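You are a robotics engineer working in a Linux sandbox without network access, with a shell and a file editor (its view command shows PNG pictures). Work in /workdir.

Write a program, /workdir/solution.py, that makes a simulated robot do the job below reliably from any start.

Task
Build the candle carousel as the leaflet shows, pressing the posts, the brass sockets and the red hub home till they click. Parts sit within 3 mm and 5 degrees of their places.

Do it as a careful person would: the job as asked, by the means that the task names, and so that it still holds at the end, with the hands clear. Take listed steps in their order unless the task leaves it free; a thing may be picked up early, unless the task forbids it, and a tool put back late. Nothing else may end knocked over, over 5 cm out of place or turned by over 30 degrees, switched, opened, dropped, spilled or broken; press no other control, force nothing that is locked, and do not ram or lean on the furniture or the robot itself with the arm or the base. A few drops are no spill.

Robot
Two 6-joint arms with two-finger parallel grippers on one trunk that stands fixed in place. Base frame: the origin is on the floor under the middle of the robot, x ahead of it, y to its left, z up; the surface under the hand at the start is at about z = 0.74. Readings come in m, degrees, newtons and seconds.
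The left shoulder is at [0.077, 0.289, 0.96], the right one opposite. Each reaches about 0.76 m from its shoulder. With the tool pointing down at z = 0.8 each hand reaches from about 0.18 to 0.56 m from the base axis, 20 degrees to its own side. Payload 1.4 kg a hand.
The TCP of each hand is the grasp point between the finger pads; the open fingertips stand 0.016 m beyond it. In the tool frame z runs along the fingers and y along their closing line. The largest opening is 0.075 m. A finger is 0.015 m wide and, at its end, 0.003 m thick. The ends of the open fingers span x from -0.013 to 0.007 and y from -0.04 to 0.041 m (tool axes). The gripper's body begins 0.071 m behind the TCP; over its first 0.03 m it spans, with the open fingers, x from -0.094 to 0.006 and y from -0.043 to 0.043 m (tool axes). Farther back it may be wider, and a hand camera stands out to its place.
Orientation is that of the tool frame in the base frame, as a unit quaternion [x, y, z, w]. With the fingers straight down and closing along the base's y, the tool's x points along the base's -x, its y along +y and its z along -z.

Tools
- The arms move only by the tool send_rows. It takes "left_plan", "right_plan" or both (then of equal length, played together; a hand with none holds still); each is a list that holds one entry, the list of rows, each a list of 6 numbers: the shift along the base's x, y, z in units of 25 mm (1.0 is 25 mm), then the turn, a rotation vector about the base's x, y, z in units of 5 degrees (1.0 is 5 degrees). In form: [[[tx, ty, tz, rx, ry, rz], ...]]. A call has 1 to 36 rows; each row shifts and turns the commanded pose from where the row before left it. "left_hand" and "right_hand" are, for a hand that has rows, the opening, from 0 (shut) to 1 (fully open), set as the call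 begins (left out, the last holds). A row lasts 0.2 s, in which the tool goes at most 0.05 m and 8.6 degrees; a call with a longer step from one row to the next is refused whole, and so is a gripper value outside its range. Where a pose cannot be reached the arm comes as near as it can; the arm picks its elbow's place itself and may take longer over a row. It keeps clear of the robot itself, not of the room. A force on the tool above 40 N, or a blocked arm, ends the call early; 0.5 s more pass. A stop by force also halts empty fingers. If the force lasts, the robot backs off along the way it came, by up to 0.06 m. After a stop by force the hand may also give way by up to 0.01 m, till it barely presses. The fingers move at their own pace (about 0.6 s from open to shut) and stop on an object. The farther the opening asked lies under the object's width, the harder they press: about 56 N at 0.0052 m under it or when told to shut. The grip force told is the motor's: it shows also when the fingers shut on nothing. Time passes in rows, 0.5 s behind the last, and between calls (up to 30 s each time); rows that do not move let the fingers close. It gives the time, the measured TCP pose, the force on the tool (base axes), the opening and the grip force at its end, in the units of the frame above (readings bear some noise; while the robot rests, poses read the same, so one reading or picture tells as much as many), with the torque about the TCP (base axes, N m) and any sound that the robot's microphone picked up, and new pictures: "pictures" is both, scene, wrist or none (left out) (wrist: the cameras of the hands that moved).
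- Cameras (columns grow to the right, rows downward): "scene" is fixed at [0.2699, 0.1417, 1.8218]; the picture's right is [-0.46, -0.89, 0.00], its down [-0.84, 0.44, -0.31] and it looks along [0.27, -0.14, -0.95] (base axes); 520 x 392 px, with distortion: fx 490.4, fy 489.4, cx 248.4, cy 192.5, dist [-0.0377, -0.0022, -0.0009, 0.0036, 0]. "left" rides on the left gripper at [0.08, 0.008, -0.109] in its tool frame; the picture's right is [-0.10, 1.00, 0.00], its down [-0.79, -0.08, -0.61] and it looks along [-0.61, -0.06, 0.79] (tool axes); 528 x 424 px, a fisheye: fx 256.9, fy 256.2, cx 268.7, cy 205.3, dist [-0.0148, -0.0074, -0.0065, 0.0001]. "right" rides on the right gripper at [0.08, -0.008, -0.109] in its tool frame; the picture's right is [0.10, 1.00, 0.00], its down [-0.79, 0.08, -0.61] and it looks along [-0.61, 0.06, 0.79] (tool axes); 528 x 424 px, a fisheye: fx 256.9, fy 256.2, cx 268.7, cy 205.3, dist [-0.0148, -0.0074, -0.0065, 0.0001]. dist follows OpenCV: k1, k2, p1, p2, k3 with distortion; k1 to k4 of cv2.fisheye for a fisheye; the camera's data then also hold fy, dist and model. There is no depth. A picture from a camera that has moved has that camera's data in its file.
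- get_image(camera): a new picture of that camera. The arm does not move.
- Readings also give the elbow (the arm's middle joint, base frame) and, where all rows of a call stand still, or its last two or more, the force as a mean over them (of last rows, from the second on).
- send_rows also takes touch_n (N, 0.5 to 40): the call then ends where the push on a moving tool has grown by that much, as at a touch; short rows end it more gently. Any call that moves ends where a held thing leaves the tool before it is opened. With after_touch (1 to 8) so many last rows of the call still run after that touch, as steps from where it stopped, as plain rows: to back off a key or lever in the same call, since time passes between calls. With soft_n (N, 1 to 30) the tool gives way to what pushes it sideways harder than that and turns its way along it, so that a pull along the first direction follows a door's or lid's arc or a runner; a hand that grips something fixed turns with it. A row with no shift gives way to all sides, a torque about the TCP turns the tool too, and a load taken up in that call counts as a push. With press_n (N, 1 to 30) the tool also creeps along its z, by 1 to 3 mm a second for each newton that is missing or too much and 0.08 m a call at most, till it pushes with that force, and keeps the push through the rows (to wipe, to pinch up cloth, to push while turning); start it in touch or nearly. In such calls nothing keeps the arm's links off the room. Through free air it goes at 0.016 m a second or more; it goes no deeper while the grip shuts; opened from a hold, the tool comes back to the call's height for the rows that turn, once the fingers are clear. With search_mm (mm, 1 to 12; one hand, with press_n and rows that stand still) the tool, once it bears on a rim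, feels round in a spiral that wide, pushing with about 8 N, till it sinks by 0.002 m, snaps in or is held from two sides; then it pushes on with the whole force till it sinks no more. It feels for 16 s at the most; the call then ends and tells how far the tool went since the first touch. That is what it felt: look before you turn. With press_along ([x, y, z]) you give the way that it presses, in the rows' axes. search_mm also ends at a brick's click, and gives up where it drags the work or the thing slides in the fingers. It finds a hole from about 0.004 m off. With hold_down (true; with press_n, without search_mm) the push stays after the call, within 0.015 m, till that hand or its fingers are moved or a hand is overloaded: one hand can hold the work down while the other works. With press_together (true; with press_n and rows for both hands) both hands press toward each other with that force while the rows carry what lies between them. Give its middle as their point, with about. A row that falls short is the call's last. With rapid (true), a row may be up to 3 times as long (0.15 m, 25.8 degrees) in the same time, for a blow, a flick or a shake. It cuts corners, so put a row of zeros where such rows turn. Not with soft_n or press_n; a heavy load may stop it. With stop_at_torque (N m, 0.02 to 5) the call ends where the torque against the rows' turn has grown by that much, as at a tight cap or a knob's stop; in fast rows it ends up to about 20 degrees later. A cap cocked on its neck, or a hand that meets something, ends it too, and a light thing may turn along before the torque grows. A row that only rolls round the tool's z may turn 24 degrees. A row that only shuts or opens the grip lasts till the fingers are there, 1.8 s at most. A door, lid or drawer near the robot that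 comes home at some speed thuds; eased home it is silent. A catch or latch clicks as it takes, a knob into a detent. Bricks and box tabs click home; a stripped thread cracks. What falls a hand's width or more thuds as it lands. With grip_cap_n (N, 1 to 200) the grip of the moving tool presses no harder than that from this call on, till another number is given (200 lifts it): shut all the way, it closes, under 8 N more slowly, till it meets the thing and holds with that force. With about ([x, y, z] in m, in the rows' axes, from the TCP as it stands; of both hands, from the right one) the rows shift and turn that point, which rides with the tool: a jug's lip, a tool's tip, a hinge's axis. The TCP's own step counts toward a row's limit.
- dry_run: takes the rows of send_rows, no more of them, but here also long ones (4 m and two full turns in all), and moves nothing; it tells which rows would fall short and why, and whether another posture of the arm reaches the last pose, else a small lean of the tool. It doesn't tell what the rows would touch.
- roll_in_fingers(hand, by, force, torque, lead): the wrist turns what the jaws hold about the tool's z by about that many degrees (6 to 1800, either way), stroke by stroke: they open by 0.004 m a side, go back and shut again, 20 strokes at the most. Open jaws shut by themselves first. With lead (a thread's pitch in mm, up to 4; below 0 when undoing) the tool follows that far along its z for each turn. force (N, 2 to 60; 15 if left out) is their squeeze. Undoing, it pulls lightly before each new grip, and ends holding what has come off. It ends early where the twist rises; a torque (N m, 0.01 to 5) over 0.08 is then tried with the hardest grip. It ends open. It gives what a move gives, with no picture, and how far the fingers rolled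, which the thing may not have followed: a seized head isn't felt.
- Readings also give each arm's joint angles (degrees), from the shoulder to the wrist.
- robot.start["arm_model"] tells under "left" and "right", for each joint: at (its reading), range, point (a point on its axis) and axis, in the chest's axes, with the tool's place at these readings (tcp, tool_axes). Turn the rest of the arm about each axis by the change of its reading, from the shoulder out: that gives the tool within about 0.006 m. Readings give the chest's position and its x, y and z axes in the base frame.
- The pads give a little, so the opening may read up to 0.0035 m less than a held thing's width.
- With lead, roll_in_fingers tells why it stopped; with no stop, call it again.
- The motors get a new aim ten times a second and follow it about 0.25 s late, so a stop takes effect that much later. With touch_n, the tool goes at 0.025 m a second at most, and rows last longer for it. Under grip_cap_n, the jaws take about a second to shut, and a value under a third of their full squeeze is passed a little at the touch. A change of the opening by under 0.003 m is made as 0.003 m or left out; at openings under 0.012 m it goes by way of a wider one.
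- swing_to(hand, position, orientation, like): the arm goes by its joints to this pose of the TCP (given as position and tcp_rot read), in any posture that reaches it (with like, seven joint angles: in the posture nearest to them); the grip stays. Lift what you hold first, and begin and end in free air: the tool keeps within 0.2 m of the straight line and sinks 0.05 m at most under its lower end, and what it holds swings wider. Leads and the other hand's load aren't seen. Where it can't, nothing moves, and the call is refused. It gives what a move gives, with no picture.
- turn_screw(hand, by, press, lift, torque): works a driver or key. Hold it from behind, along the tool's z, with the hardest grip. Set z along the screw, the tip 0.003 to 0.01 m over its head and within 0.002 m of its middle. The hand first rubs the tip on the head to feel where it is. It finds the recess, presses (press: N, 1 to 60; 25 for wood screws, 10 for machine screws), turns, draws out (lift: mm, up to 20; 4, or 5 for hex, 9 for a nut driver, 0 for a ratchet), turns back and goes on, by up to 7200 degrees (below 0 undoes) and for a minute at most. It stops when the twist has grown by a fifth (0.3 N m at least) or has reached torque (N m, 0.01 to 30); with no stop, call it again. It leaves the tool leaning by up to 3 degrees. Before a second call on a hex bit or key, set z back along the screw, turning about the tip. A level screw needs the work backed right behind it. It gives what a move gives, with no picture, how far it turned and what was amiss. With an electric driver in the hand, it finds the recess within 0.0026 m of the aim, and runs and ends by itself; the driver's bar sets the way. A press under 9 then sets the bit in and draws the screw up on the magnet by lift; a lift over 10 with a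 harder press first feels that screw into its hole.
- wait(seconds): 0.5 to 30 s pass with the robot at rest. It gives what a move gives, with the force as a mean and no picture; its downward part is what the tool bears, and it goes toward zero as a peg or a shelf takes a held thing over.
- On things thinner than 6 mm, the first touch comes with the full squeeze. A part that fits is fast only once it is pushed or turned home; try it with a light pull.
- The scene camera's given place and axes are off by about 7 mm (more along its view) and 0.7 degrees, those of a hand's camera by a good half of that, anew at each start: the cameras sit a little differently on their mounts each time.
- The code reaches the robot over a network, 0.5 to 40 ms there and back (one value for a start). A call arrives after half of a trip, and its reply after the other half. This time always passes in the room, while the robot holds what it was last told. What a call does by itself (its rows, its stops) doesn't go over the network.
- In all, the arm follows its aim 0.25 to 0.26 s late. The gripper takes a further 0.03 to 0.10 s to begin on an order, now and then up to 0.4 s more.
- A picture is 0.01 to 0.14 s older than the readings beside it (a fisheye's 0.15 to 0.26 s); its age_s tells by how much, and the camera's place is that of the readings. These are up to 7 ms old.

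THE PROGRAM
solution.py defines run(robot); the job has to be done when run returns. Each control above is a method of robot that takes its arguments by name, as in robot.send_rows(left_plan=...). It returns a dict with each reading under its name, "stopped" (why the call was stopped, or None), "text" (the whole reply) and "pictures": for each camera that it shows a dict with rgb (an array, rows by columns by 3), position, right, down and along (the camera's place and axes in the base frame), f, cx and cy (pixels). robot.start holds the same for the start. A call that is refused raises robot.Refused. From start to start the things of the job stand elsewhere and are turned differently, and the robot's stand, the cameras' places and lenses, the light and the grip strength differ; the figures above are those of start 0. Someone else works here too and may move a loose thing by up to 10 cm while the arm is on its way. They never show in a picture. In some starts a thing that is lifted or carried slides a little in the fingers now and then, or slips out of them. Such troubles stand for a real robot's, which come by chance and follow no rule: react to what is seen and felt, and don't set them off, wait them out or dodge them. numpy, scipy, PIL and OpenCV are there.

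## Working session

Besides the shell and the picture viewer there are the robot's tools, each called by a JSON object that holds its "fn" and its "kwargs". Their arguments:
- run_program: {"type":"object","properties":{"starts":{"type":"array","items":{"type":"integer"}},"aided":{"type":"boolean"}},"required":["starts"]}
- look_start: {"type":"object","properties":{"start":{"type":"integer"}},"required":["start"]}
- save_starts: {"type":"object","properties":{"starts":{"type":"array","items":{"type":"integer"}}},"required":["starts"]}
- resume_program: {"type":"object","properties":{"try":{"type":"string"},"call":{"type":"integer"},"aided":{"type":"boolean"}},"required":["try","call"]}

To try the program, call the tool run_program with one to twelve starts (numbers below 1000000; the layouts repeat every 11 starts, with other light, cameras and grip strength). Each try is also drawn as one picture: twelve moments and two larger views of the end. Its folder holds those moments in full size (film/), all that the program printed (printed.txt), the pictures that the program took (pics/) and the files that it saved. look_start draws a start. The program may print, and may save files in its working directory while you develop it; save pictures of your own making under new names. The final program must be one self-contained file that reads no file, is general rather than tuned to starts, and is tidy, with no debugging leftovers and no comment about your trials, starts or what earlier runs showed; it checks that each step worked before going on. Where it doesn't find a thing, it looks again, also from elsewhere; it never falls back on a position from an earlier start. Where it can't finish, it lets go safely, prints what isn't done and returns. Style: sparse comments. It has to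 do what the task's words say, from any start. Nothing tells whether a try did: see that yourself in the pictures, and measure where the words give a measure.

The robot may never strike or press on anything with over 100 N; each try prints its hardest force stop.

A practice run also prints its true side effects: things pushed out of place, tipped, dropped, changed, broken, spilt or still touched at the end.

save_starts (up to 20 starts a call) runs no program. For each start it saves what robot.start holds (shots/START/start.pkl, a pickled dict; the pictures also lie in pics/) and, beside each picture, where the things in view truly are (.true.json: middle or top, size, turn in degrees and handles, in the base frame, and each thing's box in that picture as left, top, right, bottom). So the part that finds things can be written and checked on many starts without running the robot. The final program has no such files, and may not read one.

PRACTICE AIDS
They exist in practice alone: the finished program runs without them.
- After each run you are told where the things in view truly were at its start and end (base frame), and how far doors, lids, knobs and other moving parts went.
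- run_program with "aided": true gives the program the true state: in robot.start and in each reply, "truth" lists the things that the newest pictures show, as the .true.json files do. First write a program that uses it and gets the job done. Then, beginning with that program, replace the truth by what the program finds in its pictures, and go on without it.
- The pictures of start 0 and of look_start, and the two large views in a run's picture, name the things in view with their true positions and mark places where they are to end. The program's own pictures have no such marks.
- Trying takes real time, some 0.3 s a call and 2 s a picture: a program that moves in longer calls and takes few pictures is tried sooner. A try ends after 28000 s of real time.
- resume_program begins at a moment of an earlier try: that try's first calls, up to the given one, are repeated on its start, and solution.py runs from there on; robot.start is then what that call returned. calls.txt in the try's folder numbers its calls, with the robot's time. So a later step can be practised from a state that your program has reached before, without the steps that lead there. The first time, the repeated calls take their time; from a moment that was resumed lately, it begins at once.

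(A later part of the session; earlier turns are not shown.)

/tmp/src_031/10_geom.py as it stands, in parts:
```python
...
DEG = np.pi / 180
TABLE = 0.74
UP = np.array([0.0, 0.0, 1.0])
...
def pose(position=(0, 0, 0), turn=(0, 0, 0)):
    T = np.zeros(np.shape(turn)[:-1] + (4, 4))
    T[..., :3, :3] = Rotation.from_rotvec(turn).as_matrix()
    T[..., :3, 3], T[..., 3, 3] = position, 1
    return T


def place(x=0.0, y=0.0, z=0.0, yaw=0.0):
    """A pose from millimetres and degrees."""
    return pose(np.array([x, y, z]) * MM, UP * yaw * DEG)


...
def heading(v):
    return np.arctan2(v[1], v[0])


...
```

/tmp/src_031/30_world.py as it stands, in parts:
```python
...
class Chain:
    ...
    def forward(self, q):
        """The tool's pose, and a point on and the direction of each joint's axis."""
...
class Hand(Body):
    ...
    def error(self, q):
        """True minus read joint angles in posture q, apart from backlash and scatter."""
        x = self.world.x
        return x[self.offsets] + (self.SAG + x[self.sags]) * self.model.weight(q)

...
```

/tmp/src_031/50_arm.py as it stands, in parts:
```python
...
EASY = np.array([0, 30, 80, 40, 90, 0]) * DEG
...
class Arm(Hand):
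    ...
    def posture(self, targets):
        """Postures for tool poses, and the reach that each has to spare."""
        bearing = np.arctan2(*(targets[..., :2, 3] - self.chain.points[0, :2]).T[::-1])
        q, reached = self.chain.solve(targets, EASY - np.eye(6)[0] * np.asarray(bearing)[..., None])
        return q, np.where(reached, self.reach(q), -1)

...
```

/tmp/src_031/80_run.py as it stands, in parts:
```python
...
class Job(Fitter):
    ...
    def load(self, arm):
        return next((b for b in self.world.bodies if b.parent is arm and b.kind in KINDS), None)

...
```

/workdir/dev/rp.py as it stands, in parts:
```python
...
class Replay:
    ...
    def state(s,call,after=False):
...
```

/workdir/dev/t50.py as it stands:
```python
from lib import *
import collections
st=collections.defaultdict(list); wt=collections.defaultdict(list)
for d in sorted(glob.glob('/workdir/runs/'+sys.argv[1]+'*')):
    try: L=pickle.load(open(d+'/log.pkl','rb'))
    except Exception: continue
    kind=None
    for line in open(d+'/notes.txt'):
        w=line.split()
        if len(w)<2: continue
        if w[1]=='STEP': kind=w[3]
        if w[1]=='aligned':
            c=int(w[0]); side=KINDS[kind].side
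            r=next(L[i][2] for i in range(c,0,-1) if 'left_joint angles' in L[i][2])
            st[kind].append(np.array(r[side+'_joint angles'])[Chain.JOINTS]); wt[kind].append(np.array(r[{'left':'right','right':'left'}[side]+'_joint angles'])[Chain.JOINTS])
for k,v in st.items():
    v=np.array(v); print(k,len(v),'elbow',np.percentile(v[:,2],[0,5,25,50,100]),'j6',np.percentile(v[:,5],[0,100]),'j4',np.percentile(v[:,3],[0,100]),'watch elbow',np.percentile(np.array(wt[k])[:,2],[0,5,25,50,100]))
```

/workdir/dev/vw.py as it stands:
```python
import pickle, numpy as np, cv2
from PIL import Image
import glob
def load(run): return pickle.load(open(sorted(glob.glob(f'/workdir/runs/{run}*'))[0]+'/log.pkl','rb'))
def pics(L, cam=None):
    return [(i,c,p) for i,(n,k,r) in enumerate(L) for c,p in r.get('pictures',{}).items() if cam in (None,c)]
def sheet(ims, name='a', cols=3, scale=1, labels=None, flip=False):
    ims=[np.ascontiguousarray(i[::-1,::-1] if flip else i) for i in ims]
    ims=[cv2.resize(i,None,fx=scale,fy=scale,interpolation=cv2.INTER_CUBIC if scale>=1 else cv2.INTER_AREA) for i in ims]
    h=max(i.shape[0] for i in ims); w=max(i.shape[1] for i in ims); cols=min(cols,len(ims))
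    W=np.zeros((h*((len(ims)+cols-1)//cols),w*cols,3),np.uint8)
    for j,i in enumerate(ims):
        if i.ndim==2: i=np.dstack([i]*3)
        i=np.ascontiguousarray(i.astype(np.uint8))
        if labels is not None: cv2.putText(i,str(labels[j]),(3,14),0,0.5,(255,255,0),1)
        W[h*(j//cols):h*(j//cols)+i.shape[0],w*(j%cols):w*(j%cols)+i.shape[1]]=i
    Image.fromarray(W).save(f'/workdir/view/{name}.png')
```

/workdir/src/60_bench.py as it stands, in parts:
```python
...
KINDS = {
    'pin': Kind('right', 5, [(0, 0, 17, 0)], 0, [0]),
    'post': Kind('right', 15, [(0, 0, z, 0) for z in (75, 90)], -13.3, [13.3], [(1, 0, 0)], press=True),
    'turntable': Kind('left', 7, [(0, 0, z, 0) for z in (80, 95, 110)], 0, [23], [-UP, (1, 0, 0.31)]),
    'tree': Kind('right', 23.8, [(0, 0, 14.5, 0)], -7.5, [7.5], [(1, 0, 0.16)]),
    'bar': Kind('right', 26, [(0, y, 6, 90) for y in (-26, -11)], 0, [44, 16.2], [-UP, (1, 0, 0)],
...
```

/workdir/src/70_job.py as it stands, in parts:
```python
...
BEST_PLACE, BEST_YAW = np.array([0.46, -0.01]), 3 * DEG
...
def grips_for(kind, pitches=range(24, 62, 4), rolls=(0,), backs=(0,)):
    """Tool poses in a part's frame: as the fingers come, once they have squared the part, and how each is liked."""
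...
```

```bash
cd /workdir; sed -n 250,323p src/40_see.py; sed -n 1,115p src/50_arm.py
```

```text
        riders = [b for b in body.group() if b.parent is body and b.known]
        for part, solid in [(body, s) for s in body.solids if s.colour == 'hole'] + [(b, b.solids[1]) for b in riders if b.kind in ('tree', 'vane')]:
            middle = apply(to_body @ part.pose(), solid.middle)
            if part is not body or all(norm(b.local()[:2, 3] - middle[:2]) > 5 * MM for b in riders):
                marks += list(middle + spots)
                colours += [solid.colour] * len(spots)
        turns = np.arange(-period // 2, period // 2)
        points = np.concatenate([apply(body.pose() @ place(yaw=t), np.array(marks)) for t in turns])
        uv, seen = self.project(points)
        seen &= ~trace(self.world, self.camera, self.camera.pose()[:3, 3], points, robot_only=True)[0]
        shown = self.colour_at(np.array(colours), uv.reshape(len(turns), -1, 2))
        scores = np.where(seen.reshape(shown.shape), shown, 0.15).mean(1)
        best = (scores - 0.0004 * np.abs(turns)).argmax()
        return turns[best], scores[best]


def project(lens, points):
    x, y, z = np.moveaxis(points, -1, 0)
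    k = lens['dist']
    if lens['model'] == 'fisheye':
        radius = np.hypot(x, y) + 1e-12
        angle = np.arctan2(radius, z)
        t = np.minimum(angle, 1.3) ** 2
        scale = angle * (1 + t * (k[0] + t * (k[1] + t * (k[2] + t * k[3])))) / radius
        u, v, seen = x * scale, y * scale, angle < 1.02
    else:
        x, y = x / np.maximum(z, 0.01), y / np.maximum(z, 0.01)
        t = np.minimum(x * x + y * y, 1)
        scale = 1 + t * (k[0] + t * (k[1] + t * k[4]))
        u, v = x * scale + 2 * k[2] * x * y + k[3] * (t + 2 * x * x), y * scale + k[2] * (t + 2 * y * y) + 2 * k[3] * x * y
        seen = z > 0
    u, v = u * lens['f'] + lens['cx'], v * lens['fy'] + lens['cy']
    height, width = lens['rgb'].shape[:2]
    return np.stack([u, v], -1), seen & (u > 4) & (v > 4) & (u < width - 5) & (v < height - 5)


def ground(world, points):
    """The points under these on the table top, or on the flat things that stand on it."""
    points = points * [1, 1, 0] + UP * TABLE
    for body in world.bodies:
        if body.kind in ('tray', 'rack', 'base', 'turntable') and body.present() and body.pose()[2, 2] > 0.99:
            T, solid = body.pose(), body.solids[body.kind == 'turntable']
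            top = apply(T, UP * solid.high[2])[2]
            over = solid.distance(apply(inverse(T), points) * [1, 1, 0] + UP * solid.middle[2]) < 0
            points[over, 2] = np.maximum(points[over, 2], top)
    return points


def trace(world, camera, eye, points, robot_only=False):
    """Which points are hidden from the eye, and the colour that lies behind each."""
    distances = norm(points - eye, axis=1)
    rays = (points - eye) / distances[:, None]
    first, behind = np.full(len(points), np.inf), np.full(len(points), '', 'U8')
    for body in world.bodies:
        robot = body.kind in ('hand', 'finger')
        if not body.solids or not body.present() or (camera.kind == 'still' if robot else robot_only):
            continue
        T = body.pose()
        local_eye, local_rays = (eye - T[:3, 3]) @ T[:3, :3], rays @ T[:3, :3]
        for solid in body.solids[:2] if body is camera.parent else body.solids:
            to_middle = solid.middle - local_eye
            k = np.flatnonzero(np.maximum(local_rays @ to_middle, 0) ** 2 > to_middle @ to_middle - (solid.size + 3 * MM) ** 2 - 1e-9)
            if solid.hides and len(k):
                depth = solid.hit(local_eye, local_rays[k], 1.5 * MM if robot else 0)
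                nearer = depth < first[k]
                first[k[nearer]], behind[k[nearer]] = depth[nearer], solid.colour or ''
        if body.kind == 'hand' and body is not camera.parent:
            middles, radii = body.links(body.true_joints())
            along = rays @ (middles - eye).T
            inside = (along > 0) & (norm(middles - eye, axis=1) ** 2 - along ** 2 < radii ** 2)
            first = np.minimum(first, np.where(inside, along, np.inf).min(1))
    return first < distances - 2.5 * MM, behind


# ---------------------------------------------------------------- moving

class Trouble(Exception):
    """A step went otherwise than planned."""


class Blocked(Trouble):
    """The arm met more resistance than the robot allows."""


class NoWay(Trouble):
    """No free path was found; nothing has moved."""


class NoRoom(Trouble):
    """No grip suits both the place where a part is and its goal."""


class Lost(Trouble):
    """A part was sought everywhere in vain."""


EASY = np.array([0, 30, 80, 40, 90, 0]) * DEG
SHOULDER = np.eye(6)[1]
FULL_WIDTH = 0.075
PAD = np.array([0, 0, 7 * MM])
ROOMY = 0.033


def tool_turn(yaw, pitch):
    """Fingers down, then leant forward by `pitch` toward the heading `yaw`; both may be arrays."""
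    T = np.tile(np.eye(4), np.shape(yaw) + (1, 1))
    T[..., :3, :3] = Rotation.from_euler('ZY', np.stack([yaw, -np.asarray(pitch)], -1)).as_matrix()
    return T @ DOWN


class Arm(Hand):
    """Moves a hand in spite of its joints' friction and softness."""
    STIFFNESS = np.array([80, 80, 80, 10, 10, 10])
    # The lead that a sliding joint's command needs: when bare, for each N m of load, and against gravity.
    FRICTION = np.array([[0.36, 0.45, 0.67, 1.24, 1.12, 0.9], [0, 0.13, 0.08, 0.2, 0.2, 0.15],
                         [0, -0.03, -0.03, -0.2, -0.25, -0.07]]) * DEG
    DRIFT = np.diag(spread(0.15, 0.15, 0.03, 0.03) ** 2)

    def __init__(self, world, side, robot):
        super().__init__(world, side, robot.start)
        self.robot, self.other = robot, None
        self.breakaway = np.array([[0, 0.2, 0.1, 0, 0, 0]] * 2) * DEG
        self.command, self.doubt = self.q.copy(), 50 * self.DRIFT
        self.clicked = self.gripping = False

    def friction(self, q):
        return self.FRICTION[0] + self.FRICTION[1] * np.abs(self.model.weight(q))

    def idle(self, q):
        """The command under which the joints rest at q without strain."""
        return q + self.FRICTION[2] * self.model.weight(q)

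    def send(self, commands, **options):
        """Plays joint commands as rows, one row to each if it is near enough."""
        path = [self.command]
        for command in np.clip(commands, self.chain.low + 0.5 * DEG, self.chain.high - 0.5 * DEG):
            A, B = self.model.forward(np.array([path[-1], command]))[0]
            count = int(max(norm(B[:3, 3] - A[:3, 3]) / 0.04, norm(turn_between(A, B)) / (7 * DEG))) + 1
            path += list(np.linspace(path[-1], command, count + 1)[1:])
        T = self.model.forward(np.array(path))[0]
        shifts = np.diff(T[:, :3, 3], axis=0)
        rows = np.c_[shifts / 0.025, turn_between(T[:-1], T[1:]) / (5 * DEG)].tolist()
        for first in range(0, len(rows), 36):
            try:
                reply = self.robot.send_rows(**{self.side + '_plan': [rows[first:first + 36]]}, **options)
            except self.robot.Refused as refusal:
                self.command = path[first]
                raise Trouble(f'a move was refused: {refusal}') from refusal
            self.read(reply)
            self.other.read(reply)
            self.doubt = self.doubt + self.DRIFT
            self.clicked |= any(sound in str(reply.get('heard')) for sound in ('snap', 'click'))
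            if reply['stopped']:
                self.command, self.doubt = self.q.copy(), 400 * self.DRIFT
                blocked = 'blocked' in reply['stopped'] or 'force' in reply['stopped']
                raise (Blocked if blocked else Trouble)(reply['stopped'])
            short = re.search(r'\(row (\d+): ([^;]*); short by ([\d.]+) m', reply['text'])
            if short:
                i = first + int(short[1]) - 1
                share = max(1 - float(short[3]) / (norm(shifts[i]) + 1e-6), 0)
                self.command, self.doubt = path[i] + share * (path[i + 1] - path[i]), 400 * self.DRIFT
                raise Blocked(f'the {self.side} arm fell short: {short[2]}')
        self.command = path[-1]

    def reckon(self, way):
        """Joints that slid to rest this way tell where the robot's slowly drifting command really stands."""
        per_twist = np.linalg.inv(self.model.jacobian(self.q))
        H = per_twist[way != 0]
        over = (self.idle(self.q) + way * self.friction(self.q) - self.command)[way != 0]
        gain = self.doubt @ H.T @ np.linalg.inv(H @ self.doubt @ H.T + (0.22 * DEG) ** 2 * np.eye(len(H)))
        self.command = self.command + per_twist @ gain @ np.clip(over, -1.2 * DEG, 1.2 * DEG)
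        self.doubt = self.doubt - gain @ H @ self.doubt

    def follow(self, path, free=True, force=np.zeros(3)):
        """Runs through true postures, a row to each, leading every joint by its friction."""
        path = np.vstack([self.true_joints(), path])
        steps = np.diff(path, axis=0)
        way = np.sign(steps) * (np.abs(steps).sum(0) > 0.15 * DEG)
        readings = path[1:] - self.error(path[1:]) - self.world.x[self.scatter]
        commands = self.idle(readings) + way * (self.friction(readings) + self.LASH) + self.give(self.rates(PAD), force)
        self.send(np.vstack([commands, commands[-1]]))
        if free:
            self.reckon(way[-1] * (np.abs(steps[-4:].sum(0)) > 0.8 * DEG))

    def swing(self, q, pace=1.0):
        """A straight move in joint space."""
        start = self.true_joints()
        T = self.chain.forward(np.linspace(start, q, 9))[0]
        length = norm(np.diff(T[:, :3, 3], axis=0), axis=1).sum() + 0.25 * norm(turn_between(T[:-1], T[1:]), axis=1).sum()
```

```bash
cd /workdir/dev; cat ed.py n.sh t14.py; ls ../runs | tail -20
```

```text
def sub(f,a,b,n=1):
    f='/workdir/src/'+{'g':'10_geom','p':'20_parts','w':'30_world','s':'40_see','a':'50_arm','j':'70_job','b':'60_bench','k':'55_scene','h':'58_plan','r':'70_run'}.get(f,f)+'.py'
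    s=open(f).read(); assert s.count(a)>=1,(f,a); assert n==0 or s.count(a)==1,('many',f,a); open(f,'w').write(s.replace(a,b))
def between(f,a,b,new):
    f='/workdir/src/'+{'g':'10_geom','p':'20_parts','w':'30_world','s':'40_see','a':'50_arm','j':'70_job','b':'60_bench','k':'55_scene','h':'58_plan','r':'70_run'}.get(f,f)+'.py'
    s=open(f).read(); assert s.count(a)==1,(f,a); i=s.index(a); j=len(s) if b is None else s.index(b,i+1); open(f,'w').write(s[:i]+new+s[j:])
# n.sh run [from] [to]: compact notes
f=$(ls -d /workdir/runs/$1* | head -1)/notes.txt
awk -v a=${2:-0} -v b=${3:-99999} '$1>=a && $1<=b' $f | grep -v -E "  fit|route|REPLY None|holes" 
from rp import *
r=Replay(sys.argv[1]); a,b=int(sys.argv[2]),int(sys.argv[3]); side=sys.argv[4]
np.set_printoptions(precision=1,suppress=True,linewidth=200)
for i in range(a,b+1):
    n,k,rep=r.L[i]
    if side+'_plan' in k:
        rows=np.array(k[side+'_plan'][0]); print(i,len(rows),'rows',rows.sum(0)*[25,25,25,5,5,5],'pos',np.array(rep[side+'_position'])*1000,'q',np.array(rep[side+'_joint angles'])[[0,1,3,4,5,6]],'F',rep[side+'_contact_force'],'t',rep['clock'], rep.get('stopped') or '')
    elif n=='get_image': print(i,k,rep.get('clock'), [(c,p.get('age_s')) for c,p in rep['pictures'].items()])
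028_start58
028_start63
029_start59
029_start60
029_start61
030_start59
030_start60
030_start61
031_start64
031_start65
031_start66
031_start67
031_start68
031_start69
031_start70
031_start71
031_start72
032_start73
032_start74
032_start75
```

```bash
cd /workdir/dev; sh n.sh 032_start74 | grep -E "STEP|TROUBLE|FAILED|INJECT|placed|REPLY" | tail -70 | cut -c1-200; python3 t50.py 031 2>&1 | tail -30
```

```text
509 TROUBLE injected drop swing follow _sd
607 placed tree [-0.34 0.51 -0.63 -0.23 -0.49 -0.00] 0.786 [455.3 16.0 776.7]
607 STEP 5 tree cpu 282 wall 1167
662 placed tree [0.06 0.05 -0.14 -0.09 -0.19 -0.00] 0.855 [454.8 16.2 777.3]
662 STEP 6 bar cpu 300 wall 1275
684 INJECT bar [391.6 -271.4 952.5] 0
684 TROUBLE injected drop swing follow _sd
754 placed bar [0.19 0.19 -0.20 0.10 -0.86 -0.11] 0.867 [467.4 -18.2 892.6]
754 STEP 7 socket cpu 390 wall 1510
797 placed socket [-0.26 -0.10 0.55 0.33 -0.95 0.00] 0.838 [555.8 -33.4 762.7]
797 STEP 8 socket cpu 402 wall 1607
825 INJECT socket [378.3 -134.1 892.8] 0
825 TROUBLE injected drop swing follow _sd
887 REPLY stopped in row 23 (right hand): the arm was blocked; the commanded pose is now the measured one {'stops so far': 1, 'stopped in row 23 (right hand)': 'the arm was blocked; the commanded pose
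889 REPLY stopped in row 17 (right hand): the arm was blocked; the commanded pose is now the measured one {'heard': 'snap', 'stops so far': 2, 'stopped in row 17 (right hand)': 'the arm was blocked; t
895 placed socket [-0.29 -0.14 0.74 0.02 -0.70 0.00] 0.827 [426.3 61.0 763.2]
895 STEP 9 socket cpu 523 wall 1931
933 placed socket [0.20 0.03 0.56 0.24 -0.15 0.00] 0.751 [403.5 -84.0 763.1]
933 STEP 10 candle cpu 537 wall 1986
986 placed candle [-0.2 0.1 0.3 -0.2 2.7 -0.0] 0.91 [555.1 -33.5 767.8]
986 STEP 11 candle cpu 553 wall 2064
1025 INJECT candle [427.2 59.8 771.3] 0.0125
1025 TROUBLE injected drop glide follow _sd
1060 placed candle [0.14 0.18 0.03 -0.75 -0.53 -0.00] 0.905 [425.8 61.7 768.5]
1060 STEP 12 candle cpu 585 wall 2207
1094 placed candle [0.14 -0.03 0.41 0.10 0.49 -0.00] 0.912 [403.5 -84.4 768.8]
1094 STEP 13 hub cpu 596 wall 2266
1111 INJECT hub [618.9 293.1 765.6] 0
1111 TROUBLE injected drop glide follow _sd
1181 placed hub [-0.02 -0.30 -0.34 0.10 -0.15 0.53] 0.867 [466.5 -19.6 920.1]
1181 STEP 14 vane cpu 672 wall 2476
1220 placed vane [-0.22 0.06 -0.18 -1.16 0.29 0.18] 0.722 [484.5 -25.4 943.8]
1220 STEP 15 vane cpu 688 wall 2554
1258 INJECT vane [312.0 187.4 959.8] 0
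1258 TROUBLE injected drop swing follow _sd
1336 TROUBLE the vane cannot be found _fp fit_part seek
1336 FAILED [15] the vane cannot be found
1336 STEP 16 vane cpu 1308 wall 3560
1369 TROUBLE the vane was not gripped fetch take grasp
1402 TROUBLE the vane was not gripped fetch take grasp
1423 TROUBLE the left arm fell short: the arm would meet the robot's body nudge _sd send
1471 TROUBLE the vane sticks in the rack fetch take draw_vane
1537 placed vane [-0.57 0.20 -0.31 0.04 1.01 -0.41] 0.735 [481.9 -35.0 944.7]
1537 STEP 17 vane cpu 1377 wall 3906
1544 TROUBLE the base is not where it was present spin look
1594 TROUBLE the base is not where it was insert look look
1595 REPLY stopped in row 1 (left hand): the force on the tool passed its limit at 40 N (the readings are from after the stop); the commanded pose is now the measured one {'stops so far': '3, the hard
1595 TROUBLE stopped in row 1 (left hand): the force on the tool passed its limit at 40 N (the readings are from after the stop); the commanded pose is now the measured one recover _sd send
1606 TROUBLE the base is not where it was insert look look
1613 TROUBLE the base is not where it was insert look look
1614 REPLY stopped in row 1 (left hand): the force on the tool passed its limit at 40 N (the readings are from after the stop); the commanded pose is now the measured one {'stops so far': '4, the hard
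1614 TROUBLE stopped in row 1 (left hand): the force on the tool passed its limit at 40 N (the readings are from after the stop); the commanded pose is now the measured one recover _sd send
1622 TROUBLE the base is not where it was insert look look
1630 TROUBLE the base is not where it was insert look look
1638 TROUBLE the base is not where it was insert look look
1673 placed vane [-0.8 -0.1 -0.2 -1.5 1.2 -0.3] 0.783 [480.4 -35.5 944.6]
1673 STEP 18 vane cpu 1490 wall 4294
1710 REPLY stopped in row 9 (left hand): the force on the tool passed its limit at 40 N (the readings are from after the stop); the commanded pose is now the measured one {'stops so far': '5, the hard
1710 TROUBLE stopped in row 9 (left hand): the force on the tool passed its limit at 40 N (the readings are from after the stop); the commanded pose is now the measured one follow _sd send
1718 TROUBLE the base is not where it was insert look look
1726 TROUBLE the base is not where it was insert look look
1734 TROUBLE the base is not where it was insert look look
1740 REPLY stopped in row 3 (left hand): the force on the tool passed its limit at 40 N (the readings are from after the stop); the commanded pose is now the measured one {'stops so far': '6, the hard
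1740 TROUBLE stopped in row 3 (left hand): the force on the tool passed its limit at 40 N (the readings are from after the stop); the commanded pose is now the measured one follow _sd send
1768 placed vane [0.36 -0.29 0.49 -0.23 0.31 -0.18] 0.84 [337.7 166.7 766.7]
1815 placed vane [-0.1 0.1 0.7 -0.7 1.8 -0.2] 0.792 [478.4 -32.9 945.4]
1815 STEP 19 vane cpu 1560 wall 4622
1877 placed vane [0.04 -0.63 -1.00 -0.02 -0.69 -0.32] 0.772 [308.4 345.9 765.2]
1921 placed vane [0.1 -0.5 2.5 -0.3 0.6 -0.2] 0.8 [315.5 300.9 768.7]
2003 placed vane [-0.5 0.0 -0.1 -1.7 1.1 -0.2] 0.772 [480.6 -33.7 944.8]
post 18 elbow [ 80.3   80.81  94.38 103.65 114.  ] j6 [-2.5  4.5] j4 [-22.3  25.7] watch elbow [107.2  108.22 114.45 125.7  152.9 ]
turntable 9 elbow [ 73.    74.16  81.4   87.4  105.4 ] j6 [-3.5  3. ] j4 [-0.7 31.4] watch elbow [ 61.6   62.72 105.   119.2  138.8 ]
tree 30 elbow [ 86.7   93.47 105.62 117.2  139.5 ] j6 [ 9.2 61.7] j4 [-44.5  22.9] watch elbow [ 99.6  106.12 118.25 128.2  147.4 ]
bar 18 elbow [44.7  46.4  54.23 59.8  69.  ] j6 [-67.  -55.2] j4 [61.5 78.3] watch elbow [ 87.3   87.55  88.72  91.5  105.  ]
socket 34 elbow [ 59.8   60.46  69.25 112.05 143.9 ] j6 [-61.8  71.7] j4 [-41.4  42.2] watch elbow [ 36.4   36.63  64.33 116.75 148.  ]
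candle 28 elbow [ 57.    59.77  68.25 119.8  140.  ] j6 [-56.8  12.4] j4 [-25.9  46.3] watch elbow [ 58.3   78.89 105.62 127.15 156.4 ]
hub 9 elbow [54.5 55.3 61.6 63.7 69.8] j6 [-4.4  2.3] j4 [43.6 56.1] watch elbow [30.4  30.96 44.7  50.4  71.1 ]
vane 55 elbow [ 30.5   49.82  53.5   55.8  141.6 ] j6 [-29.3  12.8] j4 [11.4 66. ] watch elbow [ 51.9   62.53  83.5  104.6  133.3 ]
```

```bash
cd /workdir/dev; python3 t14.py 032_start74 1540 1640 left | cut -c1-230; sh n.sh 032_start74 1537 1640 | cut -c1-170 | head -70
```

```text
1540 1 rows [ 0.9 -1.4 19.  -2.  -2.2 -0. ] pos [ 480.6  -60.1 1017.7] q [39.9 48.  32.1 63.8 86.2 -6.6] F [7.9, -6.4, 3.3] t 3221.6 
1541 1 rows [0. 0. 0. 0. 0. 0.] pos [ 480.5  -60.2 1016.6] q [39.9 47.9 32.6 63.4 86.2 -6.6] F [6.3, -5.7, 1.7] t 3222.3 
1542 6 rows [ -4.8   3.7 -22.6   3.5   4.1   0. ] pos [ 477.2  -58.  1018.8] q [40.  51.  25.6 68.8 86.  -6.6] F [-4.9, 3.9, -2.1] t 3224.5 
1543 10 rows [  9.4   5.   34.9  -9.6 -12.1   2.8] pos [ 483.1  -57.4 1032.8] q [39.7 32.6 60.2 40.8 86.8 -5.9] F [6.8, -6.1, 2.7] t 3227.2 
1544 {'camera': 'left'} None [('left', 0.221)]
1545 1 rows [ -4.2  -4.5 -12.5   1.5   1.9  -1.7] pos [ 482.3  -57.9 1030.3] q [39.7 32.5 60.9 40.3 86.6 -5.9] F [0.6, -0.1, -1.0] t 3232.4 
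1547 {'camera': 'scene'} None [('scene', 0.101)]
1548 {'camera': 'left'} None [('left', 0.223)]
1549 {'camera': 'right'} None [('right', 0.193)]
1551 {'camera': 'right'} None [('right', 0.18)]
1553 1 rows [-0.8 -0.5 -1.3 -0.1  0.1 -0.2] pos [ 482.2  -58.7 1031.4] q [39.8 32.5 60.7 40.3 86.7 -5.9] F [1.2, -1.9, 1.4] t 3248.3 
1554 1 rows [0. 0. 0. 0. 0. 0.] pos [ 482.2  -58.7 1031.5] q [39.8 32.5 60.7 40.3 86.7 -5.9] F [2.1, -1.6, 0.2] t 3249.1 
1555 3 rows [-0.7 -0.9 12.9 -1.5 -2.  -0.2] pos [ 481.1  -58.5 1031.6] q [39.9 32.3 61.  40.2 86.7 -5.9] F [7.0, -6.0, 2.7] t 3250.5 
1556 {'camera': 'left'} None [('left', 0.214)]
1557 4 rows [  0.7   1.1 -17.6   0.5  -0.7  -0.6] pos [ 480.8  -57.4 1012.4] q [39.8 31.3 67.  35.3 86.7 -6. ] F [5.9, -6.1, 2.5] t 3252.8 
1558 {'camera': 'left'} None [('left', 0.232)]
1559 3 rows [  0.8  -0.5 -11.7   0.8   2.    1. ] pos [ 483.6  -58.8 1014.6] q [39.8 31.2 67.1 34.3 86.9 -5.9] F [-1.2, 1.4, -2.1] t 3255.0 
1560 7 rows [  1.6  -2.4 -46.6   0.8   1.1  -0.3] pos [482.6 -59.  988.5] q [39.9 31.2 72.7 29.2 86.8 -5.9] F [0.8, 0.7, 2.7] t 3257.1 
1561 22 rows [-3.7 39.2  3.6 -4.5  3.7 58.2] pos [482.5 -22.7 985. ] q [ 44.   36.7  61.4  49.5 122.3  47. ] F [-4.1, 5.7, -2.2] t 3262.1 
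1562 18 rows [  7.1  -5.5  22.9  -1.7  -3.1 -12.6] pos [486.2 -25.4 983.5] q [ 43.1  34.1  66.9  41.5 117.1  35. ] F [4.8, -4.4, 0.3] t 3266.3 
1563 7 rows [-3.2  1.6  3.4  3.3  2.8  1.1] pos [ 484.3  -25.4 1012. ] q [ 43.2  34.6  59.5  48.4 117.   35.1] F [-5.8, 6.7, -3.2] t 3268.3 
1564 {'camera': 'left'} None [('left', 0.219)]
1565 5 rows [-0.8  0.3 20.6 -0.1  0.  -0.1] pos [ 483.9  -24.8 1034. ] q [ 43.2  35.9  52.4  54.2 117.   35.1] F [-6.2, 6.8, -4.6] t 3271.3 
1566 1 rows [-0.   0.1 14.4 -1.7 -1.6 -0. ] pos [ 484.6  -24.3 1035.2] q [ 43.1  35.9  52.1  54.5 117.1  35. ] F [0.5, -0.6, 0.1] t 3272.1 
1567 1 rows [0. 0. 0. 0. 0. 0.] pos [ 484.5  -24.5 1035.3] q [ 43.1  35.9  52.1  54.5 117.1  35. ] F [-0.5, 0.1, -0.4] t 3272.8 
1568 4 rows [ 0.7 60.3 53.1  0.1  1.   0.5] pos [ 490.9   33.1 1076.2] q [ 37.2  31.6  49.   61.6 114.4  31.6] F [0.8, -1.0, -1.9] t 3274.6 
1569 27 rows [-155.6  262.7 -243.5    2.7    7.4    6.8] pos [325.6 300.4 844.4] q [  3.2 -12.6 153.4   4.4  97.6   9. ] F [4.9, -2.2, 0.1] t 3280.6 
1570 {'camera': 'left'} None [('left', 0.228)]
1571 6 rows [  7.4   2.3 -33.7   0.1   1.6  -0.2] pos [336.6 302.6 818. ] q [  2.2  -4.  154.5  -5.6  96.9   8.3] F [-0.9, -1.6, 2.8] t 3282.9 
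1572 {'camera': 'left'} None [('left', 0.219)]
1573 3 rows [ 3.1  1.   5.1  0.2 -0.4  0.9] pos [337.6 300.9 816.3] q [  2.2  -3.2 154.3  -5.9  96.2   8.4] F [1.4, -0.5, -1.9] t 3284.6 
1574 8 rows [ -4.9  -0.3 -27.    0.6   0.4   1.1] pos [336.8 299.8 796.9] q [  2.6   1.8 156.6 -13.3  96.6   8.6] F [-0.3, 1.2, 3.6] t 3286.7 
1575 {'camera': 'left'} None [('left', 0.239)]
1576 3 rows [ 4.9 -0.8  5.1 -0.5 -0.3 -1. ] pos [337.9 300.8 794.1] q [  2.6   2.9 156.2 -13.8  97.    8.5] F [1.8, 0.7, -1.8] t 3288.4 
1577 3 rows [ 0.2  0.4 -0.8  0.2  0.1 -0. ] pos [332.6 301.5 791.7] q [  2.6   2.7 157.1 -13.9  97.    8.5] F [-1.2, 0.4, -0.6] t 3289.6 
1578 3 rows [-1.3 -0.5 -0.5 -0.2 -0.  -0.1] pos [340.3 301.1 797. ] q [  2.4   2.3 156.3 -14.2  96.6   8.5] F [0.5, 0.3, -0.2] t 3290.8 
1579 3 rows [ 1.3  0.9  0.8 -0.  -0.1  0.2] pos [336.6 301.5 794.8] q [  2.3   2.4 156.7 -13.9  96.6   8.5] F [-0.5, -1.1, 0.4] t 3291.9 
1580 3 rows [-0.8  0.3 -0.3 -0.   0.1  0.1] pos [337.7 301.6 795.7] q [  2.3   2.3 156.5 -13.9  96.6   8.5] F [0.7, -0.2, -0.6] t 3293.1 
1581 1 rows [0.1 0.1 0.  0.  0.  0. ] pos [337.7 301.6 795.7] q [  2.3   2.3 156.5 -13.9  96.6   8.5] F [1.1, -0.3, -0.8] t 3293.8 
1582 1 rows [0. 0. 0. 0. 0. 0.] pos [337.7 301.9 795.6] q [  2.2   2.3 156.5 -13.9  96.5   8.4] F [0.3, -0.6, 0.4] t 3294.8 
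1583 12 rows [-0.8 -0.3  6.4  0.8 -4.6  1. ] pos [336.  300.1 798.9] q [  3.    0.3 159.8 -18.4  97.3   8.9] F [4.9, 0.4, -2.8] t 3297.8 
1584 11 rows [ 2.8  3.8 15.5  1.3  1.2 -1. ] pos [335.9 302.  810.7] q [  2.6  -3.3 158.7 -13.5  97.2   8.6] F [1.0, -1.3, -4.2] t 3300.6 
1585 {'camera': 'left'} None [('left', 0.222)]
1586 8 rows [-0.3 -4.1 18.8 -1.8 -0.3 -0. ] pos [335.3 301.8 828.1] q [  2.6  -8.3 156.7  -6.5  97.1   8.7] F [1.1, -1.7, -4.5] t 3303.3 
1587 {'camera': 'left'} None [('left', 0.228)]
1589 5 rows [-0.   0.1 20.4 -0.  -0.   0. ] pos [335.2 301.4 848.5] q [  2.7 -13.  154.1   0.8  97.1   8.7] F [-0.4, 0.9, -4.3] t 3314.1 
1590 33 rows [  80.2 -350.8  273.2   -1.1   -3.9  -59.3] pos [ 425.   -44.7 1138.8] q [42.9 35.1 28.1 71.9 87.2 -5.5] F [-4.8, 4.9, -5.5] t 3321.8 
1591 6 rows [  55.8  -38.6 -106.3    3.5    2.4    1.4] pos [ 469.3  -82.3 1029.9] q [42.7 48.6 29.1 63.8 87.1 -5.7] F [-4.4, 2.9, -2.1] t 3323.5 
1592 {'camera': 'left'} None [('left', 0.22)]
1593 5 rows [ 14.9  20.5 -21.9   2.    3.   -0.5] pos [ 493.8  -69.8 1015.2] q [39.9 52.  26.2 63.6 86.  -8.5] F [-15.0, 12.1, -6.1] t 3327.1 
1594 {'camera': 'left'} None [('left', 0.23)]
1595 1 rows [ 2.2 -3.1 16.3 -1.5 -2.6  0.9] pos [487.9 -65.9 989.7] q [40.  53.7 27.3 65.2 86.  -8.5] F [6.3, -4.3, 3.3] t 3332.6 stopped in row 1 (left hand): the force on the tool passed its limit at 40 N (the readings are from 
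1596 1 rows [ 0.7 -0.6  4.9 -0.5 -0.6 -0. ] pos [488.7 -66.2 990.9] q [40.  53.6 27.4 64.9 86.  -8.5] F [6.9, -5.3, 1.0] t 3333.3 
1598 {'camera': 'scene'} None [('scene', 0.107)]
1599 {'camera': 'left'} None [('left', 0.221)]
1600 {'camera': 'right'} None [('right', 0.202)]
1601 8 rows [-42.4  14.6  51.7  -0.7  -1.3   1. ] pos [ 457.   -59.6 1053.1] q [41.9 39.2 40.7 60.9 87.1 -7.3] F [7.3, -4.8, 3.9] t 3343.2 
1603 {'camera': 'right'} None [('right', 0.205)]
1605 5 rows [ 26.8 -18.3 -26.2  -1.4   2.    0. ] pos [ 477.2  -72.5 1046.8] q [41.3 47.2 28.6 63.7 86.5 -6.6] F [-5.6, 5.7, -3.7] t 3357.5 
1606 {'camera': 'left'} None [('left', 0.229)]
1607 1 rows [ 6.6 -5.  23.2 -2.3 -4.5 -0.2] pos [ 479.2  -73.8 1048.8] q [41.3 47.8 27.2 63.9 86.7 -6.7] F [3.4, -3.0, 1.2] t 3362.7 
1609 {'camera': 'scene'} None [('scene', 0.111)]
1610 {'camera': 'left'} None [('left', 0.217)]
1611 {'camera': 'right'} None [('right', 0.185)]
1612 4 rows [ -9.4  -8.6 -30.6   3.9   3.6   1. ] pos [ 471.   -83.9 1014.9] q [42.7 52.4 24.6 66.4 87.4 -5.5] F [-15.4, 14.5, -8.9] t 3372.6 
1613 {'camera': 'left'} None [('left', 0.227)]
1614 1 rows [ 3.  -2.6 -3.3 -0.9 -0.3 -1.1] pos [467.4 -80.9 995.9] q [42.6 53.8 25.4 67.6 87.2 -5.5] F [-1.4, 0.7, 1.3] t 3378.1 stopped in row 1 (left hand): the force on the tool passed its limit at 40 N (the readings are from 
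1615 1 rows [ 0.6 -0.6  4.8 -0.5 -0.5 -0. ] pos [ 468.   -81.2 1000.1] q [42.7 53.6 25.  67.5 87.2 -5.6] F [4.6, -5.0, 4.9] t 3378.9 
1617 {'camera': 'scene'} None [('scene', 0.095)]
1618 {'camera': 'left'} None [('left', 0.214)]
1619 {'camera': 'right'} None [('right', 0.198)]
1620 8 rows [-27.8  38.1  46.2   0.6  -0.3  -0.2] pos [ 439.3  -47.7 1037.7] q [42.2 40.3 39.5 67.4 87.2 -6.2] F [6.5, -6.6, 3.8] t 3387.3 
1621 5 rows [ 41.6 -30.6 -18.   -3.6  -3.2  -1.1] pos [ 481.9  -74.5 1040.2] q [41.2 48.4 28.  63.1 86.8 -7. ] F [-7.3, 5.6, -4.8] t 3391.4 
1622 {'camera': 'left'} None [('left', 0.236)]
1623 1 rows [ 1.6 -1.8 14.1 -1.3 -2.1  1.2] pos [ 481.3  -73.5 1032.3] q [41.2 49.5 27.2 64.2 86.9 -7. ] F [5.1, -4.9, 2.6] t 3396.1 
1625 {'camera': 'scene'} None [('scene', 0.08)]
1626 {'camera': 'left'} None [('left', 0.222)]
1627 {'camera': 'right'} None [('right', 0.197)]
1628 3 rows [ -4.7  -4.9 -20.8   2.5   2.3   1. ] pos [ 481.2  -79.3 1038. ] q [41.7 50.3 24.7 64.6 87.2 -6.7] F [-5.9, 4.4, -3.4] t 3403.7 
1629 3 rows [-11.9  -1.2  -5.7   1.7   2.1  -0.2] pos [ 464.5  -77.8 1001.7] q [42.8 52.6 26.3 68.  87.5 -6.1] F [-12.1, 12.1, -8.3] t 3407.5 
1630 {'camera': 'left'} None [('left', 0.213)]
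1631 1 rows [ -2.2   4.  -14.8   1.4   1.6  -1. ] pos [462.6 -75.3 988.5] q [42.7 54.4 25.1 69.6 87.4 -6.2] F [2.5, -2.1, 0.2] t 3413.0 
1633 {'camera': 'scene'} None [('scene', 0.1)]
1634 {'camera': 'left'} None [('left', 0.219)]
1635 {'camera': 'right'} None [('right', 0.177)]
1636 8 rows [-27.7  37.7  40.3   1.    0.4  -0.3] pos [ 433.7  -43.6 1034.5] q [42.3 41.2 37.9 70.3 87.4 -6.6] F [6.6, -5.8, 4.5] t 3423.0 
1637 6 rows [ 35.4 -51.5 -23.2  -4.7  -3.2   0.9] pos [ 475.5  -88.6 1027. ] q [42.8 54.5 18.7 67.9 87.5 -6. ] F [-3.7, 4.2, -1.7] t 3426.6 
1638 {'camera': 'left'} None [('left', 0.243)]
1639 1 rows [ 2.9  3.5  8.3 -0.2 -1.3 -0.5] pos [467.3 -80.4 986. ] q [42.8 57.5 19.9 71.  87.5 -6.1] F [-5.7, 5.8, -5.8] t 3430.7 
1537 placed vane [-0.57 0.20 -0.31 0.04 1.01 -0.41] 0.735 [481.9 -35.0 944.7]
1537 STEP 17 vane cpu 1377 wall 3906
1537 present [-120.4 179.6 119.6 59.6]
1537 spin 59.6 82.5 22.9 3.16
1538 withdraw [-5.3 5.2 18.6]
1541 withdraw [-0.0 0.0 10.0]
1544 TROUBLE the base is not where it was present spin look
1551 find base 0.453 [0.45 -0.04 0.74] 0.768 [0.907 0.704 0.706 0.794 0.79 0.711 0.914 0.914 0.782 0.78 0.765 0.575 0.643 0.511 0.818 0.762]
1551 present [-120.5 179.5 119.5 59.5]
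1551 spin 59.5 82.4 22.9 3.07
1564 spun [0.43 -0.38 -0.32 0.16 -0.01 -1.09]
1564 present [-178.9 121.1 61.1 1.1]
1564 plan vane 2 13.2 10.7
1564 withdraw [-0.0 0.0 20.0]
1580 grip miss [0.18 -0.31 0.20 0.10 -0.07 0.02]
1582 width 0.0089
1585 drawn 3 1.66 [0.1 -0.1 -12.5 0.2 0.2 -0.1]
1587 in hand [1.09 -0.01 0.49 0.39 -0.49 0.13] 0.867
1587 present [-178.9 121.1 61.1 1.1]
1587 aim [9.2] -0.521
1587 outlook right 2.58 48
1588 withdraw [-0.0 0.0 20.0]
1592 shifted base 0.163 0.819
1594 TROUBLE the base is not where it was insert look look
1595 REPLY stopped in row 1 (left hand): the force on the tool passed its limit at 40 N (the readings are from after the stop); the commanded pose is now the measured one
1595 TROUBLE stopped in row 1 (left hand): the force on the tool passed its limit at 40 N (the readings are from after the stop); the commanded pose is now the measured o
1600 withdraw [-35.4 11.7 33.3]
1603 find base 0.464 [0.45 -0.04 0.74] 0.763 [0.897 0.706 0.706 0.733 0.832 0.749 0.918 0.907 0.852 0.813 0.679 0.543 0.532 0.596 0.759 0.786]
1603 present [-178.8 121.2 61.2 1.2]
1603 aim [8.2] -0.512
1603 outlook right 2.57 60
1606 TROUBLE the base is not where it was insert look look
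1611 find base 0.453 [0.46 -0.02 0.74] 0.726 [0.904 0.656 0.715 0.697 0.9 0.809 0.91 0.906 0.918 0.764 0.764 0.668 0.54 0.366 0.696 0.691]
1611 present [-178.8 121.2 61.2 1.2]
1611 aim [8.4] -0.512
1611 outlook right 3.19 51
1613 TROUBLE the base is not where it was insert look look
1614 REPLY stopped in row 1 (left hand): the force on the tool passed its limit at 40 N (the readings are from after the stop); the commanded pose is now the measured one
1614 TROUBLE stopped in row 1 (left hand): the force on the tool passed its limit at 40 N (the readings are from after the stop); the commanded pose is now the measured o
1619 find base 0.459 [0.46 -0.02 0.74] 0.73 [0.907 0.654 0.662 0.707 0.86 0.82 0.907 0.897 0.918 0.816 0.807 0.709 0.606 0.433 0.699 0.689]
1619 withdraw [-24.4 25.6 35.4]
1620 present [-178.6 121.4 61.4 1.4]
1620 aim [8.2] -0.512
1620 outlook right 3.18 60
1622 TROUBLE the base is not where it was insert look look
1627 find base 0.464 [0.46 -0.02 0.74] 0.742 [0.922 0.694 0.705 0.706 0.87 0.831 0.912 0.907 0.916 0.821 0.832 0.688 0.47 0.394 0.765 0.72]
1627 withdraw [-0.4 -4.0 -0.0]
1628 present [-178.7 121.3 61.3 1.3]
1628 aim [8.4] -0.512
1628 outlook right 3.18 54
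1630 TROUBLE the base is not where it was insert look look
1635 find base 0.48 [0.46 -0.02 0.74] 0.715 [0.915 0.713 0.603 0.674 0.869 0.806 0.908 0.912 0.923 0.783 0.843 0.688 0.414 0.398 0.557 0.716]
1635 withdraw [-24.4 25.5 35.4]
1636 present [-178.7 121.3 61.3 1.3]
1636 aim [8.4] -0.513
1636 outlook right 3.15 47
1638 TROUBLE the base is not where it was insert look look
```

```bash
cd /workdir; cat dev/rp.py; cat dev/t50.py; ls dev | tr '\n' ' '
```

```text
from lib import *
class Replay:
    def __init__(s,run):
        run=sorted(glob.glob(f'/workdir/runs/{run}*'))[0].split('/')[-1]
        s.run=run; s.L=load(run); s.S=pickle.load(open(f'/workdir/runs/{run}/state.pkl','rb')); s.snap=pickle.load(open(f'/workdir/runs/{run}/snap.pkl','rb'))
        fs=[f for f in sorted(glob.glob(f'/workdir/runs/{run}/pics/*.png'),key=lambda f:int(f.split('/')[-1].split('_')[0])) if not f.split('/')[-1].startswith('000')]
        s.files={}
        fs=fs[::-1]
        for i,(n,k,r) in list(enumerate(s.L))[:0:-1]:
            for c in r.get('pictures',{}):
                f=next((f for f in fs if f.endswith(c+'.png')),None)
                if f: fs.remove(f); s.files[i]=(c,f)
        class R: start=s.L[0][2]
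        s.job=Job(R)
    def rgb(s,call): return np.array(Image.open(s.files[call][1]).convert('RGB'))
    def state(s,call,after=False):
        st=[t for t in s.S if t[0]<=call][-1] if after else next(t for t in s.S if t[0]>=call)
        n,cam,bodies,x,P,B,H,bal=st[:8]; W=s.job.world; W.focus=st[8] if len(st)>8 else np.zeros(3)
        if after: H=next(t for t in s.S if t[0]>=call)[6]
        W.x=(st[9] if after and len(st)>9 else x).copy(); W.P=None if P is None else P.astype(float)
        if len(B)==len(W.bodies)-1:
            B=[(None if p is None else p+(p>=10),nom,kn) for p,nom,kn in B]; B.insert(10,(None,np.eye(4),True)); bodies=[i+(i>=10) for i in bodies]
        for b,(p,nom,kn) in zip(W.bodies,B): b.parent=None if p is None else W.bodies[p]; b.nominal=nom; b.known=kn
        for h,(q,play,w) in zip([b for b in W.bodies if b.kind=='hand'],H): h.q,h.play,h.width=q,play,w; h.fingers[0].nominal=pose((0,-w/2,0)); h.fingers[1].nominal=pose((0,w/2,0))
        return [W.bodies[i] for i in bodies]
    def shot(s,call):
        c,f=s.files[call]; p=dict(s.L[call][2]['pictures'][c],rgb=s.rgb(call)); cam=s.job.cameras[c]
        st=next((t for t in s.S if s.job.world.bodies[t[1]] is cam),None)
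        if st: cam.balance=st[7]
        return Shot(cam,p)
    def fitted(s,call,scale=1,last=True):
        im=cv2.resize(s.rgb(call),None,fx=scale,fy=scale,interpolation=cv2.INTER_CUBIC)
        for n,cam,label,uv,wt,plain in s.snap:
            if n==call:
                for u,a,pl in zip(uv,wt,plain):
                    cv2.circle(im,tuple(int(v) for v in np.round((u+0.5)*scale-0.5)),1 if scale>2 else 0,(0,255,255) if a>0.5 else (0,0,255) if pl else (255,0,255),-1)
        return im
from lib import *
import collections
st=collections.defaultdict(list); wt=collections.defaultdict(list)
for d in sorted(glob.glob('/workdir/runs/'+sys.argv[1]+'*')):
    try: L=pickle.load(open(d+'/log.pkl','rb'))
    except Exception: continue
    kind=None
    for line in open(d+'/notes.txt'):
        w=line.split()
        if len(w)<2: continue
        if w[1]=='STEP': kind=w[3]
        if w[1]=='aligned':
            c=int(w[0]); side=KINDS[kind].side
            r=next(L[i][2] for i in range(c,0,-1) if 'left_joint angles' in L[i][2])
            st[kind].append(np.array(r[side+'_joint angles'])[Chain.JOINTS]); wt[kind].append(np.array(r[{'left':'right','right':'left'}[side]+'_joint angles'])[Chain.JOINTS])
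for k,v in st.items():
    v=np.array(v); print(k,len(v),'elbow',np.percentile(v[:,2],[0,5,25,50,100]),'j6',np.percentile(v[:,5],[0,100]),'j4',np.percentile(v[:,3],[0,100]),'watch elbow',np.percentile(np.array(wt[k])[:,2],[0,5,25,50,100]))
an1.py an2.py an3.py an4.py an5.py an6.py col.py ed.py exp2.py exp3.py exp4.py exp5.py exp6.py exp_base.py geo.py gfit.py kin.py lib.py mk.sh n.sh rec.pkl rect.py res.py rp.py sfm.py t1.py t10.py t11.py t12.py t13.py t14.py t15.py t16.py t17.py t18.py t19.py t2.py t20.py t21.py t22.py t23.py t24.py t25.py t26.py t27.py t28.py t29.py t3.py t30.py t31.py t32.py t4.py t40.py t41.py t42.py t43.py t44.py t45.py t46.py t47.py t48.py t49.py t5.py t50.py t51.py t52.py t53.py t54.py t55.py t56.py t57.py t6.py t7.py t8.py t9.py v1.py v2.py v3.py v4.py vw.py wrap.py 
```

```bash
cd /workdir/dev; cat lib.py | head -30; cat > t58.py <<'E'
from rp import *
np.set_printoptions(precision=1,suppress=True,linewidth=200)
def elbow(job,xy,pitch):
    arm=job.arms['left']; yaw=heading(np.r_[xy,0]-arm.chain.points[0])-8*DEG
    grip=grips_for(KINDS['vane'],[pitch])[0][0]
    q=arm.posture(pose((*xy,TABLE+0.204+0.032),UP*yaw)@place(19)@grip)[0]
    return (q-arm.error(q))[2]/DEG
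for run in sys.argv[1:]:
  for d in sorted(glob.glob('/workdir/runs/'+run+'*')):
    r=Replay(d.split('/')[-1]); ck=pickle.load(open(d+'/ck.pkl','rb')); out=[]
    first=min(ck); 
    for call in (first, [n for n,c in ck.items() if c['done']==14][0]):
        r.state(call,True); job=r.job
        out.append([elbow(job,BEST_PLACE,p) for p in (32,36)]+[job.arms['left'].chain.forward(EASY)[1][0,0]*1000, job.arms['right'].chain.forward(EASY)[1][0,0]*1000])
    plans=[l.split()[3] for l in open(d+'/notes.txt') if 'plan vane' in l]
    print(d[-11:],np.array(out[0]),np.array(out[1]),'base',job.base.pose()[:2,3]*1000,'elbow there',round(elbow(job,job.base.pose()[:2,3],32),1),'rack',job.things['rack'].pose()[:2,3]*1000,plans)
E
export OMP_NUM_THREADS=1; python3 t58.py 031 032
```

```text
import glob, pickle, sys, os
sys.path.insert(0,'/workdir/dev')
from vw import *
for f in sorted(glob.glob('/workdir/src/[0-9]*.py')): exec(compile(open(f).read(),f,'exec'))
np.set_printoptions(precision=2,suppress=True,linewidth=190)
def overlay(shot,bodies,scale=2,rgb=None,wire=False):
    im=cv2.resize(shot.lens['rgb'],None,fx=scale,fy=scale,interpolation=cv2.INTER_CUBIC) if rgb is None else rgb
    P=lambda u:tuple(int(v) for v in np.round((np.array(u)+0.5)*scale-0.5))
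    if wire:
        for b in bodies:
            for s in b.solids:
                k=s.outline(apply(inverse(b.pose()),shot.camera.pose()[:3,3]))
                for a,c in zip(s.a[k],s.b[k]):
                    uv,ok=shot.project(apply(b.pose(),np.linspace(a,c,8)))
                    for i in range(7):
                        if ok[i] and ok[i+1]: cv2.line(im,P(uv[i]),P(uv[i+1]),(0,255,255),1)
        return im
    o=shot.outline(bodies)
    if o is None: return im
    off,m=shot.edges(o); w=(m*np.exp(-0.5*(off/0.9)**2)).sum(0)
    for u,a,pl in zip(o['uv'],w,o['plain']):
        cv2.circle(im,P(u),1 if scale>2 else 0,(0,255,255) if a>0.1 else (0,0,255) if pl else (255,0,255),-1)
    return im
def truth(r,name): return [t for t in r.get('truth',[]) if name in t['name']]
031_start64 [26.5 46.6 55.8 51.6] [32.5 49.1 58.2 50.4] base [465.8 -17.1] elbow there 15.1 rack [324.7 285.1] ['0', '0', '3', '3', '0', '0', '3', '0', '3', '3', '0', '4', '4', '4', '4']
031_start65 [32.  48.9 55.1 33.6] [36.7 51.1 58.2 35.5] base [466.3 -56.1] elbow there 9.9 rack [350.5 232.8] ['5', '5', '5', '5', '5', '5']
031_start66 [35.  50.4 58.  47.2] [39.3 53.  60.3 50.3] base [458.4 -72.6] elbow there 10.4 rack [403.3 229.5] ['5', '5', '5', '5', '5', '5']
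031_start67 [29.1 47.5 52.4 68.7] [33.8 49.9 54.7 69.5] base [463.6 -19.8] elbow there 18.1 rack [355.1 253.5] ['4', '4', '4', '4', '4', '4']
031_start68 [41.  54.2 69.2 63.3] [43.4 56.  71.2 64.7] base [464.1 -44.9] elbow there 15.5 rack [388.6 254.6] ['4', '4', '4', '4', '4', '4']
031_start69 [37.2 51.9 63.7 69.7] [38.8 52.8 64.6 69.2] base [458.8 -28.8] elbow there 26.3 rack [359.9 289.2] ['4', '4', '4', '4', '4', '4']
031_start70 [44.5 56.7 72.8 56.3] [44.3 56.8 73.2 56.1] base [462.2 -13.5] elbow there 41.4 rack [359.1 295.5] ['3', '3', '3', '3', '3', '3']
031_start71 [37.4 51.9 60.8 35. ] [40.4 53.8 64.2 34.7] base [466.2 -14.8] elbow there 33.2 rack [359.7 284.3] ['3', '4', '4', '4', '4', '4']
031_start72 [40.6 53.9 67.5 65.2] [42.9 55.7 69.2 66.3] base [461.4 -20.3] elbow there 36.6 rack [355.6 260.5] ['3', '4', '4', '4', '4', '4']
032_start73 [25.1 46.  53.2 52.5] [34.2 49.9 58.2 54.9] base [461.7 -17.4] elbow there 26.7 rack [418.6 281.3] ['4', '4', '60', '60', '42', '4', '14', '4', '14', '162', '4', '162', '4', '162', '45', '4', '0', '4', '0', '177', '4', '177', '4', '177', '45', '4', '0', '4', '0', '147', '4', '147', '4', '147', '45', '4', '0', '4', '0', '4', '4', '4', '4']
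032_start74 [45.  57.  86.5 49.1] [48.5 59.7 86.2 47.7] base [465.  -19.1] elbow there 42.0 rack [333.9 268.8] ['3', '3', '3', '3', '3', '3', '2', '2', '2', '4', '0', '0', '2', '0', '2', '2', '2', '0', '2']
032_start75 [29.8 47.8 59.3 49.8] [24.3 45.8 52.3 50.4] base [462.3 -11. ] elbow there 14.0 rack [321.1 289.3] ['0', '0', '3', '3', '0', '0', '12', '0', '12', '12', '0', '0', '57', '60', '42', '12', '14', '0', '58', '4', '4', '4', '4']
```

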